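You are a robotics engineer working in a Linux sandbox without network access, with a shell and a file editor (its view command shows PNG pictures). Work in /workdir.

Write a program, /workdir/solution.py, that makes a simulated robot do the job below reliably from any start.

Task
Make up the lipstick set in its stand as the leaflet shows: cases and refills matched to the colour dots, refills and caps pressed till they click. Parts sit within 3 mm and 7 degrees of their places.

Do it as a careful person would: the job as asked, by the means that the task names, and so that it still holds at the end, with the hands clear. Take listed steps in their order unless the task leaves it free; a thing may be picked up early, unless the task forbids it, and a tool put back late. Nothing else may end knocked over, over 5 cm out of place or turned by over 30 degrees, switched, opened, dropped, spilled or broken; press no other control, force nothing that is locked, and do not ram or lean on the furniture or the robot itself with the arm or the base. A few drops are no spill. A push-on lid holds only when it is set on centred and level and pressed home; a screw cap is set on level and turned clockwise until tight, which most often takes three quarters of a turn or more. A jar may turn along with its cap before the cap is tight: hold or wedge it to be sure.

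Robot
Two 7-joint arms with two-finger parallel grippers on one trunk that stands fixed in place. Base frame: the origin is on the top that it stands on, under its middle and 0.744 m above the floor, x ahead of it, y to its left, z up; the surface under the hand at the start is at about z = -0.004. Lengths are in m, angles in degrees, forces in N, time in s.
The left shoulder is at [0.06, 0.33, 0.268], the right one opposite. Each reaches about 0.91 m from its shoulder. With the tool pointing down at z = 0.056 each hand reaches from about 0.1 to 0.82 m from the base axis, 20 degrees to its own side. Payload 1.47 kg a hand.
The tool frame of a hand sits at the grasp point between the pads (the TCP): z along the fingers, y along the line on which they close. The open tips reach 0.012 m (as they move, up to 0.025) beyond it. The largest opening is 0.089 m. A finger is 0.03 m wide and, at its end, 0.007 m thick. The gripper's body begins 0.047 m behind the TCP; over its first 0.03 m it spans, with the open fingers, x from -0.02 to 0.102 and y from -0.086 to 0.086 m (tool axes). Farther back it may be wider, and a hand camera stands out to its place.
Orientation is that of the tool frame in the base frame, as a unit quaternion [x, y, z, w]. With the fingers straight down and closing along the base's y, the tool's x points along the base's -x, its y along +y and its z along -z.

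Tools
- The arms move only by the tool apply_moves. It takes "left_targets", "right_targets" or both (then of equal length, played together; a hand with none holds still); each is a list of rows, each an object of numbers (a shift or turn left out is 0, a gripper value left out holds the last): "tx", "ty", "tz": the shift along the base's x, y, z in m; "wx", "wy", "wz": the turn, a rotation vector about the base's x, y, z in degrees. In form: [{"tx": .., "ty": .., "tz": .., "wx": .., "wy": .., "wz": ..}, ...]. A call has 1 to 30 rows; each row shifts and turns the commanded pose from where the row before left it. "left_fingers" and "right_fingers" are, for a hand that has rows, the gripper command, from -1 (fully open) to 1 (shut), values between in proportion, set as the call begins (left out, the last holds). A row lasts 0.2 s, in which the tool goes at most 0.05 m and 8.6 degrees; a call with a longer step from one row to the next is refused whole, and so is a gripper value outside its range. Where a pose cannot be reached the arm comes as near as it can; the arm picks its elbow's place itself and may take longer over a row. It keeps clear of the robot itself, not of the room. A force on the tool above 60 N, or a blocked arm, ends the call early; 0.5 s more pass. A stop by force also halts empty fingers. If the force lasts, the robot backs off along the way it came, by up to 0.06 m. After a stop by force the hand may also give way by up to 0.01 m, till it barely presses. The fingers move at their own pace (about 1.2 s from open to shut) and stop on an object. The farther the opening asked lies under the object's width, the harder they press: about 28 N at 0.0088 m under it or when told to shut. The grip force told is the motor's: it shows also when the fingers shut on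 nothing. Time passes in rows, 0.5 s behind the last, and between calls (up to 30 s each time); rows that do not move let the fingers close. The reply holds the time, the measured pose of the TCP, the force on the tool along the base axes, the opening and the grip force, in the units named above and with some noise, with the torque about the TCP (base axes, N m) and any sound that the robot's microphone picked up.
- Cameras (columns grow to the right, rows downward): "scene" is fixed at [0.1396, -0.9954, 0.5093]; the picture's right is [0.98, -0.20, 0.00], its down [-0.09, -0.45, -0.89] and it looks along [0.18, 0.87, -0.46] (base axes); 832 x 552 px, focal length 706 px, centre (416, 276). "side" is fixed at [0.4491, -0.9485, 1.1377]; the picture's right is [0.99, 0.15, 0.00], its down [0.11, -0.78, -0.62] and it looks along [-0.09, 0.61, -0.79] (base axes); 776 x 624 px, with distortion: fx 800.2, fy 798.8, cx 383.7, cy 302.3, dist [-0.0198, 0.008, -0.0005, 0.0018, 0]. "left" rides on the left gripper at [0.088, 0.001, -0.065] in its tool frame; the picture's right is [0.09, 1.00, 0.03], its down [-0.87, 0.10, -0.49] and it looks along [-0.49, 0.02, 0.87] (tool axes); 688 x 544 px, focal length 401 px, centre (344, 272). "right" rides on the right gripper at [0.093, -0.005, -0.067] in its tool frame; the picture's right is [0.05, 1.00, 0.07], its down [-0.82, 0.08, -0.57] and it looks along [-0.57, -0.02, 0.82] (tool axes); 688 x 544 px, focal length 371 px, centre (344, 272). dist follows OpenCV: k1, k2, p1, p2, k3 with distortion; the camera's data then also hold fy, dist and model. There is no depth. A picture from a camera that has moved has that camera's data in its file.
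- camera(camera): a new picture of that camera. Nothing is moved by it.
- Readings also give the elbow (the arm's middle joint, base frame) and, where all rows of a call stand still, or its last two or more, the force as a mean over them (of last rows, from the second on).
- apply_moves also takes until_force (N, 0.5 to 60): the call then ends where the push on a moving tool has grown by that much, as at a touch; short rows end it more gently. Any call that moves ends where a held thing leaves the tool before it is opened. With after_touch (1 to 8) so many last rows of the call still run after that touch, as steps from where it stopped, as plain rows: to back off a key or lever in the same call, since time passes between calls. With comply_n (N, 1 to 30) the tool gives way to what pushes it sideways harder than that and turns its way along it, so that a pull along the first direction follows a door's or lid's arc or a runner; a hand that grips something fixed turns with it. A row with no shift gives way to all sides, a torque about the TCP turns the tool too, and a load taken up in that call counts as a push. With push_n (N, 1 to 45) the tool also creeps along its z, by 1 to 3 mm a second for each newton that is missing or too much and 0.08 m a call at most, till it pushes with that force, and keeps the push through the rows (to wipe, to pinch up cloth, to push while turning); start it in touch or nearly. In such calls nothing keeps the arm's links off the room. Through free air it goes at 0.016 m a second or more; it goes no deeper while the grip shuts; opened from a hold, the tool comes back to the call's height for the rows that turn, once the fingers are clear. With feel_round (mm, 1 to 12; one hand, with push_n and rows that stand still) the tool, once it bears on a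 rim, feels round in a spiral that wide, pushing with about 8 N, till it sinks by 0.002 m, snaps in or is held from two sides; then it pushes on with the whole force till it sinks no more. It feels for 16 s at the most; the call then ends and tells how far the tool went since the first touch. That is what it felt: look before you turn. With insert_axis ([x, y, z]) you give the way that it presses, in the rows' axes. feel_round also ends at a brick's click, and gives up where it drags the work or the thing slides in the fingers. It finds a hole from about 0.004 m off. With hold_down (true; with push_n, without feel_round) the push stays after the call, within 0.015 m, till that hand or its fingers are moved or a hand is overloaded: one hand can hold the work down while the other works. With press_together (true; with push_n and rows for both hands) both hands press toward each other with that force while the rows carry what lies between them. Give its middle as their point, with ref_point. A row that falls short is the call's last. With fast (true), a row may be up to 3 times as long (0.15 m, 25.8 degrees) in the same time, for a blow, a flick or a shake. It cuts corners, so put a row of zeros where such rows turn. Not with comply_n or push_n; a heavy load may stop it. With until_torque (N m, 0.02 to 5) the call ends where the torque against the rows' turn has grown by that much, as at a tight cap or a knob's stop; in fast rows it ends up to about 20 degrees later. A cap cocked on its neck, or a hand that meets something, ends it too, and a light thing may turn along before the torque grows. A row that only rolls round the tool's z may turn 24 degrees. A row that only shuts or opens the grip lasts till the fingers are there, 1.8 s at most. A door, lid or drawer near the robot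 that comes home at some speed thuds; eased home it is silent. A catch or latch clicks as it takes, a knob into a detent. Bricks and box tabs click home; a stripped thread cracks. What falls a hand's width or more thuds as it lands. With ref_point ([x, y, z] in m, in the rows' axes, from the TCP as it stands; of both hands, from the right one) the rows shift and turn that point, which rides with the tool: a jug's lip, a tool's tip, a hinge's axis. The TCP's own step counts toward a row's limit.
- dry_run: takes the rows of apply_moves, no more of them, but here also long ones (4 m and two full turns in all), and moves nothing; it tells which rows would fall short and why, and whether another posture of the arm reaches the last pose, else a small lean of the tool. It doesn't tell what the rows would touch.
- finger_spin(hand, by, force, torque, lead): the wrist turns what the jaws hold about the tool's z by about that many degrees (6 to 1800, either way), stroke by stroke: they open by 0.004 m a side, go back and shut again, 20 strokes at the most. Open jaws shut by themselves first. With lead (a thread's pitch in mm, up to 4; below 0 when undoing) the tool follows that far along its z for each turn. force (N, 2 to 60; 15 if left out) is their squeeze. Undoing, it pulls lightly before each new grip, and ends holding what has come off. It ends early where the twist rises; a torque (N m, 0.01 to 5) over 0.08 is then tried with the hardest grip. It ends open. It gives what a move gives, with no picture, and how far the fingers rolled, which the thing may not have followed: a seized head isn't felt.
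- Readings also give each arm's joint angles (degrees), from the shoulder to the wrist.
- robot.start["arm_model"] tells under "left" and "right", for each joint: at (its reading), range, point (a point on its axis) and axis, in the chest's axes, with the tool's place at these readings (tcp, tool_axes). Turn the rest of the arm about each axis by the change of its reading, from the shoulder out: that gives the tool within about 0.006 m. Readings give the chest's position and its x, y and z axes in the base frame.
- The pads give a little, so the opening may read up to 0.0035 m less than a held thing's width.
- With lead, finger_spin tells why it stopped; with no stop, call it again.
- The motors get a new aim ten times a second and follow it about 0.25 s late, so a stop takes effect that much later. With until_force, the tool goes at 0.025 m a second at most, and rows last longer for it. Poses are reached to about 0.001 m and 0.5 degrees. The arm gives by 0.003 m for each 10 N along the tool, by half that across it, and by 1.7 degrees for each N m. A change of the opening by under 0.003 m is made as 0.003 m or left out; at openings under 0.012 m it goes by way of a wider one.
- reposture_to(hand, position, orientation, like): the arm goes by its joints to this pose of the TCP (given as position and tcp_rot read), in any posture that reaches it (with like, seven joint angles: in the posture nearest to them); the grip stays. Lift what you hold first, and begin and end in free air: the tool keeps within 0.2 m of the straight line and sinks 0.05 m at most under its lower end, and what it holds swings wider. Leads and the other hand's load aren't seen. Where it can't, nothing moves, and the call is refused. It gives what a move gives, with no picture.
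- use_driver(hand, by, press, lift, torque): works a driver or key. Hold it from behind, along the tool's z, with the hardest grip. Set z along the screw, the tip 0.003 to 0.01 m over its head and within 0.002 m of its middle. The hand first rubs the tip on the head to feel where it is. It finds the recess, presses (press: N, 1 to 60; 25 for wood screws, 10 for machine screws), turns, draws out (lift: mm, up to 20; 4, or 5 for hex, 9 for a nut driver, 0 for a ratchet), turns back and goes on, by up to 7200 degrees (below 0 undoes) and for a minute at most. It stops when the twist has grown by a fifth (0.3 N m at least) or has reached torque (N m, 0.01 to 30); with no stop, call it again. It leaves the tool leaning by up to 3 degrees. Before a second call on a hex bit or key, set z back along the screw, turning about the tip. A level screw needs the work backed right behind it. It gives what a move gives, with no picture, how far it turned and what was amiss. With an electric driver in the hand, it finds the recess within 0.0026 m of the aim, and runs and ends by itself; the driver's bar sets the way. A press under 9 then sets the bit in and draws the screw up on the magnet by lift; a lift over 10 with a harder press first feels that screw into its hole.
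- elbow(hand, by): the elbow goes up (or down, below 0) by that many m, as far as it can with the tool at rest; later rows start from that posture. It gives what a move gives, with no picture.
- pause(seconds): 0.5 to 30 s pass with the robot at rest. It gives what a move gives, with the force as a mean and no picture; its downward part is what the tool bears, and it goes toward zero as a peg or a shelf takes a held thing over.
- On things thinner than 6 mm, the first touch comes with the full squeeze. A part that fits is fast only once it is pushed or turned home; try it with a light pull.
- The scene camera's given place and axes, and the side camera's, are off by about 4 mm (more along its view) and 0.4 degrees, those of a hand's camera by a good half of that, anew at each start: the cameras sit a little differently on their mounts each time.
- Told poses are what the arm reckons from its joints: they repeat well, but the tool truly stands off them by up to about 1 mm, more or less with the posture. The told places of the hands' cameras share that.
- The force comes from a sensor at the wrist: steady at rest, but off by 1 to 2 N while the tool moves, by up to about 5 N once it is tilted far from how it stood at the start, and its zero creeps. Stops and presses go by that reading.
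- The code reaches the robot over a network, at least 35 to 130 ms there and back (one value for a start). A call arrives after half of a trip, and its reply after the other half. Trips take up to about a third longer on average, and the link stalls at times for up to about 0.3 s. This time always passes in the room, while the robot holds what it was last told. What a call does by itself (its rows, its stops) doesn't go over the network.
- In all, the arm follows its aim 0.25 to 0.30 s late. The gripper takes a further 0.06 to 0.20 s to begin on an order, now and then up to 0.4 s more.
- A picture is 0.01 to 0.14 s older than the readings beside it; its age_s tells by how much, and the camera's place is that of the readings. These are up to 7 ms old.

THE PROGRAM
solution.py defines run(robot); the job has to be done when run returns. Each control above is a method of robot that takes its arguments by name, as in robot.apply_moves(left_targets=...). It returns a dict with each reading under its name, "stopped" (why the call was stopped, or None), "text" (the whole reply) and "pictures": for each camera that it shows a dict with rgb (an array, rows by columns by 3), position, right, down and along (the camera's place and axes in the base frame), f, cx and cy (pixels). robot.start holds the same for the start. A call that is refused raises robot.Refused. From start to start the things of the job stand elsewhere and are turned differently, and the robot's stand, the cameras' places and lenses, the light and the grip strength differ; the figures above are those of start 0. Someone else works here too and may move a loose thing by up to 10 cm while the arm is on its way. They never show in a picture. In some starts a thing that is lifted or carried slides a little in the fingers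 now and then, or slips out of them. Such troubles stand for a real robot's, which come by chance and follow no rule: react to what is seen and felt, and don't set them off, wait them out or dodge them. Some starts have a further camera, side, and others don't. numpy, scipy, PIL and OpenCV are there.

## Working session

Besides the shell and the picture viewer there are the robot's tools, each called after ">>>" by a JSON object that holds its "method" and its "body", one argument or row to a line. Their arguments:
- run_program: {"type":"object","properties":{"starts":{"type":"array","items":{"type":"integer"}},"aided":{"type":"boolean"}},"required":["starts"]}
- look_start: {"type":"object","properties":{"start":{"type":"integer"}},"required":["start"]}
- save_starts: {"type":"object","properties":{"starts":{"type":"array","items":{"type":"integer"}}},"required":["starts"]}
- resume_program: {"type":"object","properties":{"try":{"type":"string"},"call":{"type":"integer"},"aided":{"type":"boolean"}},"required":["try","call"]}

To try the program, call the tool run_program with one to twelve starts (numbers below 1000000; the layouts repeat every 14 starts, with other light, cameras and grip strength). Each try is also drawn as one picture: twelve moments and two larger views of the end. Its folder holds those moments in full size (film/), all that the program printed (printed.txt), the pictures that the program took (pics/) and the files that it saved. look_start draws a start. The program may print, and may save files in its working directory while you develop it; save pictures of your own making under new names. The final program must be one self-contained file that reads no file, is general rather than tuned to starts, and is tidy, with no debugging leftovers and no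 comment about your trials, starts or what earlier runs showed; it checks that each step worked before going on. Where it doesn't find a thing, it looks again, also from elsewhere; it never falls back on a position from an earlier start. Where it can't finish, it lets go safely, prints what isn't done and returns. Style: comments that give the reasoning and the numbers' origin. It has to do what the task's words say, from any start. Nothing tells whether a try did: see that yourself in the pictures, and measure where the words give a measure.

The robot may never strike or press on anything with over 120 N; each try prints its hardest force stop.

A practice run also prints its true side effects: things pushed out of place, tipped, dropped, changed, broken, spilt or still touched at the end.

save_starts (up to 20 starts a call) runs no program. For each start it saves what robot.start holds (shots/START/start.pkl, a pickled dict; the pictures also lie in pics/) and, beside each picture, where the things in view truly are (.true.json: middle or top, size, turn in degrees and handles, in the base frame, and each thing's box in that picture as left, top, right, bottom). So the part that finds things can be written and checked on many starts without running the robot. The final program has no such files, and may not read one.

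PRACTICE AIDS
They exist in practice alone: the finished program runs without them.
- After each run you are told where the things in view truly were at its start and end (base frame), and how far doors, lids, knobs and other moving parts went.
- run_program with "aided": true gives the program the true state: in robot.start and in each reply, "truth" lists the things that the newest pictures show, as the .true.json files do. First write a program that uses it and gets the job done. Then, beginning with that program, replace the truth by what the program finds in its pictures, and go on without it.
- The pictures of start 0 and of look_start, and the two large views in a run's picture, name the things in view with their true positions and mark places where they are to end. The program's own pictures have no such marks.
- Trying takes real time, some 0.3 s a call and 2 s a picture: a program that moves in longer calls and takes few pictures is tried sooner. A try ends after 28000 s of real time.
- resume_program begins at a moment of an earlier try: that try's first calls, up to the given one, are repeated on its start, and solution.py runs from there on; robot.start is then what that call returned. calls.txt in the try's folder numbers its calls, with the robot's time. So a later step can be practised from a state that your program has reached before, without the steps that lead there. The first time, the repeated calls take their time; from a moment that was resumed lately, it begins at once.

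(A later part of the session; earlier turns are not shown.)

```bash
cd /workdir && ls && wc -l src/* && cat src/a_geometry.py src/b_things.py src/c_plan.py
```

```text
base0.py
base1.py
build.py
col.pkl
dev_collect.py
dev_log.py
dev_probe.py
dev_res.py
dev_run.py
dev_truth.py
ed.py
gt.py
held.pkl
held_out.pkl
hull.py
kin0.py
lg.py
lib.py
mk_held.py
mont.py
o.png
ov
pads.pkl
pics
plan.py
rec.pkl
res.py
runs
sh.py
shots
show.py
sl
solution.py
src
src_bak1
st
start0
stats.pkl
t1.py
t_aim.py
t_cam.py
t_cam2.py
t_col.py
t_feas.py
t_held.py
t_home.py
t_jump.py
t_parts.py
t_plot.py
t_rep.py
t_room.py
t_stand.py
t_stand2.py
t_stats.py
t_v.py
tables.pkl
tr.py
ut.py
v
v_held.py
vp.py
vz.py
x_held.py
x_pair.py
x_ref.py
z.py
   280 src/a_geometry.py
   185 src/b_things.py
   147 src/c_plan.py
   204 src/d_arm.py
   164 src/e_picture.py
    88 src/f1_stand.py
   259 src/f2_parts.py
   228 src/g_eyes.py
   146 src/h_grasps.py
   386 src/i_job.py
  2087 total
"""Make up the lipstick set in the leaflet's order: cases, refills, caps, brush.

The hand cameras find everything. A part that stands upright is taken from above and
put straight in. A part that lies is taken from above by its foot and passed to the
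other hand, which grips its head along the axis: so every insertion is a straight push
down. All lengths are in m, angles in radians unless a name says otherwise.
"""
import copy
import itertools
import re
from collections import Counter
from contextlib import contextmanager, suppress
from dataclasses import dataclass, field, replace
from functools import partial

import cv2
import numpy as np
from scipy import ndimage
from scipy.optimize import linear_sum_assignment
from scipy.spatial.distance import cdist
from scipy.spatial.transform import Rotation

# --------------------------------------------------------------------------- geometry

X, Y, Z = np.eye(3)
DEG = np.pi / 180
TOOL_DOWN = np.diag([-1., 1., -1.])
HANDS = ('left', 'right')
OTHER = {'left': 'right', 'right': 'left'}
NO_SPHERES = np.zeros((0, 4))
FAR = 9.
RANDOM = np.random.default_rng(0)


class Setback(Exception):
    """A step did not work out; the caller looks again and tries another way."""


def unit(v):
    return v / np.maximum(np.linalg.norm(v, axis=-1, keepdims=True), 1e-12)


def length(v):
    return np.linalg.norm(v, axis=-1)


def turn(axis, angle):
    """Rotation matrices about coordinate axis 0, 1 or 2."""
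    angle = np.asarray(angle, float)
    i, j = (axis + 1) % 3, (axis + 2) % 3
    R = np.zeros(angle.shape + (3, 3))
    R[..., axis, axis] = 1
    R[..., i, i] = R[..., j, j] = np.cos(angle)
    R[..., j, i] = np.sin(angle)
    R[..., i, j] = -R[..., j, i]
    return R


def heading(angle):
    return turn(2, angle)[..., 0]


def grid(*ranges):
    """Every combination of the given values, one to a row."""
    return np.stack(np.meshgrid(*ranges, indexing='ij'), -1).reshape(-1, len(ranges))


def frame(z, y):
    """The orientation with this z axis and with its y axis as near to y as can be."""
    x = unit(np.cross(y, z))
    return np.stack([x, np.cross(unit(z), x), unit(z) + 0 * x], -1)


def rotation_between(R_from, R_to):
    return Rotation.from_matrix(R_to @ R_from.T).as_rotvec()


def beads(start, end, radius):
    """Spheres (x, y, z, radius) strung closely enough to stand for a capsule."""
    count = int(np.ceil(length(np.subtract(end, start)) / (1.1 * radius))) + 1
    return np.c_[np.linspace(start, end, count), np.full(count, radius)]


def with_radii(centres, radii):
    return np.concatenate([centres, np.broadcast_to(radii[:, None], centres.shape[:-1] + (1,))], -1)


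def placed(spheres, p, R):
    """Spheres given in a frame, for one or many poses p, R of that frame."""
    return with_radii(spheres[:, :3] @ np.swapaxes(R, -1, -2) + p[..., None, :], spheres[:, 3])


def gaps_to(spheres, others):
    """Each sphere's gap to the nearest of the others."""
    gaps = (cdist(spheres.reshape(-1, 4)[:, :3], others[:, :3]) - others[:, 3]).min(1, initial=FAR)
    return gaps.reshape(spheres.shape[:-1]) - spheres[..., 3]


def climb(score, start, spread, rounds=14, count=160):
    """The values near 'start' that score best, and their score: each round draws round the best of the last."""
    middle, shape = np.array(start, float), np.diag(spread)
    for _ in range(rounds):
        draws = middle + RANDOM.normal(size=(count, len(shape))) @ shape
        best = draws[np.argsort(-score(draws))[:count // 8]]
        middle, shape = best.mean(0), (best - middle) / np.sqrt(len(best))
    return middle, score(middle[None])[0]


# --------------------------------------------------------------------------- the robot

# The right arm with all joints at zero, from its shoulder; this is robot.start's
# arm_model turned back to zero. Its axes are z and y in turn. The left arm is its
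# mirror image and reads the same angles.
SHOULDER = np.array([0.06, -0.33, 0.268])
JOINT_POINTS = np.array([[0, 0, 0], [0, 0, 0], [0, 0, .293], [.0525, 0, .293],
                         [-.025, 0, .6355], [-.025, 0, .6355], [-.101, 0, .7325]])
TCP_AT_ZERO = np.array([-.101, 0, .8823])
TOOL_AT_ZERO = np.diag([-1., -1., 1.])
JOINT_RANGE = DEG * np.array([[-175, 175], [-116, 118], [-175, 175], [-3, 181],
                              [-175, 175], [-95, 178], [-175, 175]])
MIRROR = {'right': np.array([1., 1., 1.]), 'left': np.array([1., -1., 1.])}
FULL_OPENING = 0.089
PAD_HALF_WIDTH = 0.016

# Capsules (link, from, to, radius) that follow the arm's outline in the fixed cameras.
ARM_CAPSULES = [
    (0, (0, 0, -.25), (0, 0, -.1), .050), (0, (0, 0, -.05), (0, 0, 0), .052),
    (1, (0, -.015, 0), (0, .075, 0), .052),
    (2, (0, .08, .03), (0, .08, .125), .045), (2, (0, .04, .125), (0, .04, .125), .048),
    (2, (0, 0, .125), (0, 0, .22), .048),
    (3, (.026, .01, .257), (.026, .01, .257), .048),
    (3, (.0525, .02, .293), (.0525, -.065, .293), .048),
    (4, (.027, -.075, .325), (-.025, -.075, .39), .040),
    (4, (-.025, -.04, .39), (-.025, -.04, .39), .045),
    (4, (-.025, 0, .395), (-.025, 0, .49), .045),
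    (5, (-.025, -.04, .53), (-.025, -.04, .53), .033),
    (5, (-.025, -.07, .565), (-.025, -.07, .6), .033),
    (5, (-.025, -.055, .6355), (-.025, .01, .6355), .043),
    (6, (-.063, 0, .6355), (-.063, 0, .6355), .043),
    (6, (-.101, 0, .63), (-.101, 0, .72), .043)]
ARM_SPHERES = np.vstack([beads(a, b, r) for _, a, b, r in ARM_CAPSULES])
ARM_LINKS = np.concatenate([[k] * len(beads(a, b, r)) for k, a, b, r in ARM_CAPSULES])
# The camera mast between the arms, and the plugs behind the arms' feet.
MAST_SPHERES = np.vstack([
    beads((0, 0, 0), (0, 0, .04), .054), beads((-.1, 0, .105), (.05, 0, .105), .028),
    beads((-.02, 0, .13), (-.155, 0, .65), .03), beads((-.155, 0, .7), (-.13, 0, .81), .06),
    [(-.01, .33, .04, .035), (-.01, -.33, .04, .035)]])
# dry_run tells that the robot keeps 16 mm from its links, and out of a zone at their feet.
LINK_GUARD = .016
FOOT_GUARDS = np.vstack([beads((.081, y, .055), (.072, y, .1), .066) for y in (.33, -.33)])


def link_frames(q):
    """Rotation and shift of each link of the right arm, for postures q (..., 7)."""
    R = np.broadcast_to(np.eye(3), q.shape[:-1] + (3, 3))
    t = np.broadcast_to(SHOULDER, q.shape[:-1] + (3,))
    frames = [(R, t)]
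    for i, point in enumerate(JOINT_POINTS):
        turned = R @ turn(2 - i % 2, q[..., i])
        R, t = turned, t + (R - turned) @ point
        frames.append((R, t))
    return frames


def link_spheres(hand, q, guard=0.):
    centres = np.concatenate([ARM_SPHERES[ARM_LINKS == k, :3] @ np.swapaxes(R, -1, -2) + t[..., None, :]
                              for k, (R, t) in enumerate(link_frames(q))], -2)
    return with_radii(centres * MIRROR[hand], ARM_SPHERES[:, 3] + guard)


def tool_pose(hand, q):
    R, t = link_frames(q)[7]
    m = MIRROR[hand]
    return (R @ TCP_AT_ZERO + t) * m, R @ TOOL_AT_ZERO * np.outer(m, m)


def jacobian(hand, q):
    """Shift (rows 0-2) and turn (rows 3-5) of the tool for each joint's turn."""
    frames = link_frames(q)
    tcp = frames[7][0] @ TCP_AT_ZERO + frames[7][1]
    axes = np.array([R[:, 2 - i % 2] for i, (R, _) in enumerate(frames[:7])])
    points = np.array([R @ p + t for p, (R, t) in zip(JOINT_POINTS, frames)])
    m = MIRROR[hand]
    return np.c_[np.cross(axes, tcp - points) * m, axes * m * m[1]].T


def give(hand, q):
    """Shift and turn of the tool for each newton that pushes it up.

    The joints' stiffness (N m a radian) is fitted to the readings under a push of 50 N;
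    the 0.3 mm on top is the robot's own figure.
    """
    J = jacobian(hand, q)
    return (J / [1150, 1150, 770, 770, 770, 600, 600]) @ J[2] + np.r_[.0003 * Z, 0, 0, 0]


def joint_room(q):
    """How far the joint nearest to its stop can still turn."""
    return np.minimum(q - JOINT_RANGE[:, 0], JOINT_RANGE[:, 1] - q).min(-1)


def postures(hand, p, R):
    """All postures that put the tool at p, R, with the last joint taken in 5 degree steps.

    That joint fixes the wrist's centre, whose distance from the shoulder fixes the
    elbow's bend; the other angles follow in two times two ways.
    """
    m = MIRROR[hand]
    q7 = np.arange(-165, 166, 5) * DEG
    R6 = (R * np.outer(m, m)) @ TOOL_AT_ZERO @ turn(2, -q7)
    wrist = p * m - SHOULDER + R6 @ (JOINT_POINTS[5] - TCP_AT_ZERO)
    upper, fore = JOINT_POINTS[3], JOINT_POINTS[4] - JOINT_POINTS[3]
    a, b = length(upper), length(fore)
    found = []
    with np.errstate(invalid='ignore'):
        q4 = np.arccos(upper @ fore / (a * b)) + np.arccos(
            (length(wrist) ** 2 - a * a - b * b) / (2 * a * b))
        s4 = (-turn(1, -q4) @ upper - fore).T       # the shoulder as link 4 sees it
        s6 = -np.einsum('nji,nj->in', R6, wrist)    # and as link 6 does
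        for flip, side in itertools.product((1, -1), repeat=2):
            q6 = flip * np.arccos(s4[2] / np.hypot(s6[0], s6[2])) - np.arctan2(s6[0], s6[2])
            q5 = np.arctan2(0, s4[0]) - np.arctan2(s6[1], np.cos(q6) * s6[0] + np.sin(q6) * s6[2])
            R3 = R6 @ turn(1, -q6) @ turn(2, -q5) @ turn(1, -q4)
            found.append(np.c_[np.arctan2(side * R3[:, 1, 2], side * R3[:, 0, 2]),
                               side * np.arccos(R3[:, 2, 2]),
                               np.arctan2(side * R3[:, 2, 1], -side * R3[:, 2, 0]), q4, q5, q6, q7])
        middle = JOINT_RANGE.mean(1)
        q = (np.vstack(found) - middle + np.pi) % (2 * np.pi) - np.pi + middle
        return q[joint_room(q) > 3 * DEG]


def follow_line(hand, q, p, R):
    """Postures along a straight tool move, with the least joint motion as the robot does it.

    Gives None where the line cannot be followed.
    """
    p0, R0 = tool_pose(hand, q)
    swing = rotation_between(R0, R)
    path = [q]
    for t in np.linspace(0, 1, int(max(length(p - p0) / .008, length(swing) / .06)) + 2)[1:]:
        for _ in range(2):
            at, facing = tool_pose(hand, q)
            error = np.r_[p0 + t * (p - p0) - at,
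                          rotation_between(facing, Rotation.from_rotvec(t * swing).as_matrix() @ R0)]
            J = jacobian(hand, q)
            q = q + J.T @ np.linalg.solve(J @ J.T + 1e-5 * np.eye(6), error)
        if joint_room(q) < DEG or length(error) > .003 or np.abs(q - path[-1]).max() > .2:
            return None
        path.append(q)


def tip_reach(opening):
    """How far the fingertips stand past the TCP; they swing on links 55 mm long."""
    return np.sqrt(.055 ** 2 - (opening / 2 - .009) ** 2) - .030


def pad_corners(opening):
    """The pad on the tool's +y side; it is 32 mm wide, 39 mm long and 6.5 mm thick."""
    return grid((-PAD_HALF_WIDTH, PAD_HALF_WIDTH), (0, .0065), (-.039, 0)) + [0, opening / 2, tip_reach(opening)]


def hand_spheres(opening):
    """The gripper in its tool frame, as measured with the other hand's camera."""
    tip, y = tip_reach(opening), opening / 2
    finger = np.array(
        [(x, y + .0033, tip - .0033, .0033) for x in np.linspace(-.0127, .0127, 5)]      # pad
        + [(x, y + .0033, tip - z, .0033) for x in (-.0127, .0127) for z in (.011, .019, .027, .035)]
        + [(0, y + .007, tip - z, .007) for z in (.015, .025, .035)]                     # its rib
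        + [(x, y + .011, tip - .048, .010) for x in (-.007, .007)]                       # knuckle
        + [(0, .5 * y + .016, -.038, .013), (0, y + .028, tip - .058, .010),             # links
           (0, .8 * y + .043, tip - .071, .013)])
    body = ([(x, s, -.066, .021) for x in (-.007, .014) for s in (-.033, 0, .033)]
            + [(.002, -.018, -.095, .035), (.002, .018, -.095, .035), (0, 0, -.13, .045),
               (-.04, 0, -.093, .023), (-.04, 0, -.112, .023),                           # box
               (.052, 0, -.111, .013), (.073, 0, -.095, .013), (.097, 0, -.078, .026)])  # camera
    return np.vstack([finger, finger * [1, -1, 1, 1], body])




# --------------------------------------------------------------------------- the things

# Sizes were measured in the hand cameras' pictures and hold for a stand 0.22 m long.
# All things of the set scale with the stand, whose length is measured at every start.

@dataclass(frozen=True)
class Kind:
    name: str
    zones: tuple    # (upper end, radius, surface) of each cylinder, from the foot up
    stands: bool    # whether it is laid out on its foot
    gold: float     # height of the middle of its largest gold band
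    seat: float     # height of the foot over the stand's top when the part is home
    mouth: float    # height there of the rim that it has to pass
    hold: float     # height over the foot at which the fingertips end when it is put in


CASE = Kind('case', ((.026, .0100, 'colour'), (.0283, .0100, 'gold'), (.0402, .0082, 'gold')),
            stands=True, gold=.033, seat=-.0154, mouth=0, hold=.021)
REFILL = Kind('refill', ((.0214, .0064, 'gold'), (.0296, .0064, 'colour'), (.0337, .0064, 'gold'),
                         (.046, .0054, 'colour')),
              stands=False, gold=.011, seat=.0060, mouth=.0246, hold=.025)
CAP = Kind('cap', ((.0043, .0108, 'gold'), (.0455, .0107, 'clear')),
           stands=False, gold=.003, seat=.0130, mouth=.0246, hold=.024)
BRUSH = Kind('brush', ((.057, .0056, 'black'), (.068, .0053, 'gold'), (.079, .0038, 'gold'),
                       (.0905, .002, 'any')),
             stands=True, gold=.067, seat=-.0154, mouth=0, hold=.040)
KINDS = (CASE, REFILL, CAP, BRUSH)      # in the leaflet's order

STAND_SIZE = np.array([.220, .067, .0249])
SOCKETS = np.array([(x, .008, STAND_SIZE[2]) for x in (-.084, -.041, .002, .045, .088)])
DOTS = SOCKETS[:4] - .028 * Y
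HOLDER_SIZE = np.array([.210, .043, .0154])
HOLES = np.array([(x, 0, .005) for x in (-.084, -.042, 0, .042, .084)])     # their floors
EASEL_SIZE = np.array([.185, .403, .255])
# The table stands in a corner, with a wall just behind its far and its left edge.
TABLE_SIZE = np.array([.825, 1.255, 0])
WALL_GAP = .01
# The flange at the foot of each arm.
FLANGES = np.vstack([np.c_[(SHOULDER * [1, 1, 0] + .053 * heading(np.arange(24) * 15 * DEG)) * m,
                           np.full(24, .010)] for m in MIRROR.values()])


@dataclass(eq=False)
class Part:
    """A case, refill, cap or brush; the axis points from the foot to the head."""
    kind: Kind
    foot: np.ndarray
    axis: np.ndarray
    scale: float
    tints: list = field(default_factory=list)       # (slant, tint) of each look at its colour

    @property
    def height(self):
        return self.kind.zones[-1][0] * self.scale

    @property
    def width(self):
        return 2 * self.kind.zones[0][1] * self.scale

    @property
    def firm(self):
        """The length from the foot up to the lipstick or the bristles."""
        return self.kind.zones[-2 if self.kind in (REFILL, BRUSH) else -1][0] * self.scale

    @property
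    def middle(self):
        return self.at(self.height / 2)

    @property
    def tint(self):
        """A glossy side seen at a glance mirrors the table, so the squarest looks count most."""
        slants, tints = zip(*self.tints or [(1, (0, 0))])
        return np.average(tints, 0, np.sin(slants) ** 12)

    def at(self, height):
        return self.foot + height * self.axis

    def moved(self, p, R):
        return replace(self, foot=R @ self.foot + p, axis=R @ self.axis)

    def seen_from(self, p, R):
        return self.moved(-R.T @ p, R.T)

    def is_near(self, other):
        """Whether a grasp planned for the one will do, with a small correction, for the other."""
        return length(self.middle - other.middle) < .008 and self.axis @ other.axis > np.cos(8 * DEG)

    def spheres(self):
        return beads(self.at(self.width / 3), self.at(self.height - self.width / 3), .53 * self.width)


@dataclass
class Block:
    """A box that stands level: the middle of its underside, its turn and its size."""
    foot: np.ndarray
    yaw: float
    size: np.ndarray

    def to_world(self, local):
        return self.foot + np.asarray(local) @ turn(2, self.yaw).T

    def to_local(self, points):
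        return (points - self.foot) @ turn(2, self.yaw)

    def corners(self, margin=0.):
        return self.to_world(grid((-.5, .5), (-.5, .5), (0, 1)) * (self.size + [2 * margin, 2 * margin, 0]))

    def inset(self, points):
        """How far points lie inside the outline seen from above."""
        return (self.size[:2] / 2 - np.abs(self.to_local(points)[..., :2])).min(-1)

    def distance(self, points):
        over = np.abs(self.to_local(points) - Z * self.size[2] / 2) - self.size / 2
        return length(np.maximum(over, 0)) + np.minimum(over.max(-1), 0)


# The dark mat under each arm; parts may lie across its edge.
FOOT_PLATES = [Block(np.array([.053, y, -.012]), 0, np.array([.170, .128, .012])) for y in (.33, -.33)]


class Stand(Block):
    @property
    def scale(self):
        return self.size[0] / STAND_SIZE[0]

    def over_socket(self, socket, height=0.):
        return self.to_world((SOCKETS[socket] + height * Z) * self.scale)

    @property
    def cap_to_top(self):
        """From a cap's seat to the bare top between two dots, where the fingers clear the lipsticks."""
        return turn(2, self.yaw) @ [.0215, -.034, -CAP.seat] * self.scale

    def home(self, kind, socket):
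        return Part(kind, self.over_socket(socket, kind.seat), Z, self.scale)


class Easel(Block):
    """The leaflet: a board that leans from the near lower edge to the far upper one."""

    def corners(self, margin=0., low=0.):
        """'low' leaves that share of the board out, at its foot."""
        wedge = np.array([(x, y, z) for x, z in ((low - .5, low), (.5, 0), (.5, 1)) for y in (-.5, .5)])
        return self.to_world(wedge * (self.size + [2 * margin, 2 * margin, margin]))

    def distance(self, points):
        board = unit(np.array([-self.size[2], 0, self.size[0]]))
        return np.maximum(super().distance(points), (self.to_local(points) - Z * self.size[2] / 2) @ board)


@dataclass
class Room:
    """All that is known of the surroundings."""
    table: Block = None
    easel: Easel = None
    stand: Stand = None
    holder: Block = None
    scale: float = 1.
    colours: np.ndarray = None                      # the tints of the four dots
    loose: list = field(default_factory=list)
    seated: list = field(default_factory=list)      # (kind, socket)
    caution: float = 0.                             # extra gap to walls and leaflet, after a bump

    @property
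    def level(self):
        return self.table.foot[2]

    def blocks(self):
        return [block for block in (self.stand, self.holder) if block]

    def floor_at(self, point):
        """The height of what a part would rest on there."""
        return self.level + max([block.size[2] for block in self.blocks() if block.inset(point) > 0], default=0)

    def openness(self, points, but=None):
        """How far points on the table are from the nearest thing or edge."""
        things = np.vstack([MAST_SPHERES, FOOT_GUARDS] + [part.spheres() for part in self.parts() if part is not but])
        return np.min([block.distance(points) for block in self.blocks()] + [
            -self.easel.inset(points), self.table.inset(points), gaps_to(with_radii(points, np.zeros(1)), things)], 0)

    def parts(self):
        return self.loose + [self.stand.home(*place) for place in self.seated]


# --------------------------------------------------------------------------- planning

# About how far a turn of each joint by one radian moves the arm.
LEVERS = np.array([.5, .5, .35, .35, .2, .25, .08])
# The gaps to the table, walls, leaflet, things and the rest of the robot are kept apart,
# for the tool and for the links; last comes the arm's gap to itself. DOUBT is how wrong
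# each may be (the links add the play of the elbow); ROOMY is wanted on top in transit.
DOUBT = np.array([.0005, .010, .004, .001, .002, .01, .015, .012, .01, .002, LINK_GUARD])
WALLS_AND_LEAFLET = [1, 2, 6, 7]
ROOMY = np.array([.070, .040, .030, .025, .030, .06, .030, .030, .03, .030, .012])


def plain(hand, q):
    """Whether a posture is fit to pause in: tool low and downward, wrist bent and well out.

    reposture_to only takes a posture near the one asked. With a straight wrist, or with
    the upper arm leaning far back, the nearest that it finds may be quite another.
    """
    p, R = tool_pose(hand, q)
    wrist = p - .2 * R[..., 2] - SHOULDER * MIRROR[hand]
    return ((p[..., 2] < .5) & (p[..., 0] > 0) & (R[..., 2, 2] < 0) & (length(wrist[..., :2]) > .15)
            & (np.abs(q[..., 5]) > 15 * DEG) & (q[..., 1] > -52 * DEG))


@dataclass
class Way:
    """Straight tool moves from pose to pose, with the postures that they pass through."""
    cost: float
    poses: list
    postures: np.ndarray


class Space:
    """Where one arm can go with its fingers at one opening."""

    def __init__(self, room, hand, opening, avoid=NO_SPHERES, load=None, without=()):
        self.room, self.hand = room, hand
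        self.tool = np.vstack([hand_spheres(opening), load.spheres() if load else NO_SPHERES])
        self.parts = np.vstack([FLANGES] + [part.spheres() for part in room.parts() if not any(
            length((part.foot - point)[:2]) < .004 for point in without)])
        other_foot = link_spheres(OTHER[hand], np.zeros(7), LINK_GUARD)[ARM_LINKS == 0]
        self.robot = np.vstack([MAST_SPHERES, FOOT_GUARDS, other_foot, avoid])

    def _gaps_of(self, spheres):
        room, centres = self.room, spheres[..., :3]
        local = room.table.to_local(centres)
        to_walls = (room.table.size / 2 - local)[..., :2]
        # Beyond the table's right edge is a bed, with its head and pillows toward the far wall.
        to_bed = np.maximum(room.table.size[1] + .07 - to_walls[..., 1], local[..., 2] - .7 * (1 - to_walls[..., 0]))
        table, walls, easel, blocks = np.array(np.broadcast_arrays(
            local[..., 2], np.minimum(to_walls.min(-1) + WALL_GAP, to_bed) - room.caution,
            room.easel.distance(centres) - room.caution,
            np.min([block.distance(centres) for block in room.blocks()], 0, initial=FAR))) - spheres[..., 3]
        return np.stack([table, walls, easel, np.minimum(blocks, gaps_to(spheres, self.parts)),
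                         gaps_to(spheres, self.robot)], -1).min(-2)

    def tool_gaps(self, p, R):
        return self._gaps_of(placed(self.tool, p, R)) - DOUBT[:5]

    def gaps(self, q):
        """The eleven gaps for each of the postures q; all are positive where it is free."""
        tool, links = placed(self.tool, *tool_pose(self.hand, q)), link_spheres(self.hand, q)
        own = np.min([(length(a[:, :, None, :3] - b[:, None, :, :3]) - a[:, :, None, 3] - b[:, None, :, 3]).min((1, 2))
                      for a, b in ((tool[:, self.tool[:, 3] > .005], links[:, ARM_LINKS < 6]),
                                   (links[:, ARM_LINKS > 4], links[:, ARM_LINKS < 3]))], 0)
        return np.c_[self._gaps_of(tool), self._gaps_of(links[:, ARM_LINKS > 0]), own] - DOUBT

    def ways(self, q_now, options):
        """The ways to run through one of the options (cost, poses), roughly the best first."""
        ranked = []
        for cost, poses in options:
            points = np.vstack([np.linspace(a[0], b[0], 7) for a, b in zip(poses, poses[1:] + poses[-1:])])
            gaps = self.tool_gaps(points, poses[-1][1]).min(0)
            if gaps.min() > 0:
                # A gap that shrinks to nothing weighs as much as a metre of travel.
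                cost += np.exp(-gaps[1:] / [.015, .008, .003, .008]).sum()
                q = postures(self.hand, *poses[-1])
                # Stops, a straight elbow or wrist, leaning back and twisting make moves unsure.
                poor = (np.exp(-joint_room(q) / (8 * DEG)) + np.exp((35 * DEG - q[:, 3]) / (10 * DEG))
                        + np.exp(-np.abs(q[:, 5]) / (15 * DEG)) + 2 * np.maximum(-50 * DEG - q[:, 1], 0)
                        + .08 * q[:, 2] ** 2 + .04 * q[:, 4] ** 2)
                ranked += [(c, poses, posture) for c, posture in
                           zip(cost + poor + .4 * length((q - q_now) * LEVERS), q)]
        ranked.sort(key=lambda entry: entry[0])
        tries = Counter()
        for first in range(0, len(ranked), 250):
            batch = ranked[first:first + 250]
            gaps = self.gaps(np.array([entry[2] for entry in batch]))[:, 5:]
            costs = np.array([entry[0] for entry in batch]) + np.exp(-np.maximum(gaps, 0) / .015).sum(1)
            for i in np.argsort(costs):
                _, poses, q = batch[i]
                if gaps[i].min() > 0 and tries[id(poses)] < 6:
                    tries[id(poses)] += 1
                    path = self.follow(q, poses[-2::-1])
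                    if path is not None:
                        yield Way(costs[i], poses, path[::-1])

    def follow(self, q, poses):
        """The postures on straight moves from q through the poses, or None if they aren't free."""
        path = q[None]
        for pose in poses:
            line = follow_line(self.hand, path[-1], *pose)
            if line is None or self.gaps(line[1:]).min() < 0:
                return None
            path = np.vstack([path, line])
        return path

    def route(self, start, goal):
        """Postures to pass on straight joint moves; two random trees grow till they meet."""
        ends = np.array([start, goal])
        end_gaps = self.gaps(ends)
        if end_gaps[1].min() < 0:
            raise Setback(f'something is in the way of the {self.hand} arm')

        def free(a, b):
            q = np.linspace(a, b, int(np.abs(b - a) @ LEVERS / .02) + 2)
            # Where an end is tight, the gap only has to widen with the distance from it.
            away = np.maximum(length((q - ends[:, None]) * LEVERS) - .04, 0)[..., None]
            need = np.minimum(share * ROOMY, (np.minimum(end_gaps * .7, end_gaps - .001)[:, None]
                                              + .25 * share * away).min(0))
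            return all((self.gaps(q[i::4]) >= need[i::4]).all() for i in range(min(4, len(q))))

        for share, draws in ((1, 150), (.5, 400), (.2, 1000)):
            path = [start, goal] if free(start, goal) else None
            trees = [[[start]], [[goal]]]
            for draw in range(draws):
                if path:
                    break
                aim = np.clip(start + RANDOM.random() * (goal - start) + RANDOM.normal(size=7)
                              * RANDOM.uniform(.1, .4 + min(draw / 60, 1.5)), *(JOINT_RANGE + [.08, -.08]).T)
                mine, theirs = trees[draw % 2], trees[1 - draw % 2]
                branch = min(mine, key=lambda b: length((b[-1] - aim) * LEVERS))
                q = branch[-1] + (aim - branch[-1]) * min(1, .25 / length((aim - branch[-1]) * LEVERS))
                if plain(self.hand, q) and free(branch[-1], q):
                    mine.append(branch + [q])
                    facing = min(theirs, key=lambda b: length((b[-1] - q) * LEVERS))
                    if free(q, facing[-1]):
                        path = (mine[-1] + facing[::-1])[::-1 if draw % 2 else 1]
            if path:
                short, i = [], 0
                while i < len(path) - 1:
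                    i = next(j for j in range(len(path) - 1, i, -1) if j == i + 1 or free(path[i], path[j]))
                    short.append(path[i])
                return short
        raise Setback(f'no free route for the {self.hand} arm')
```

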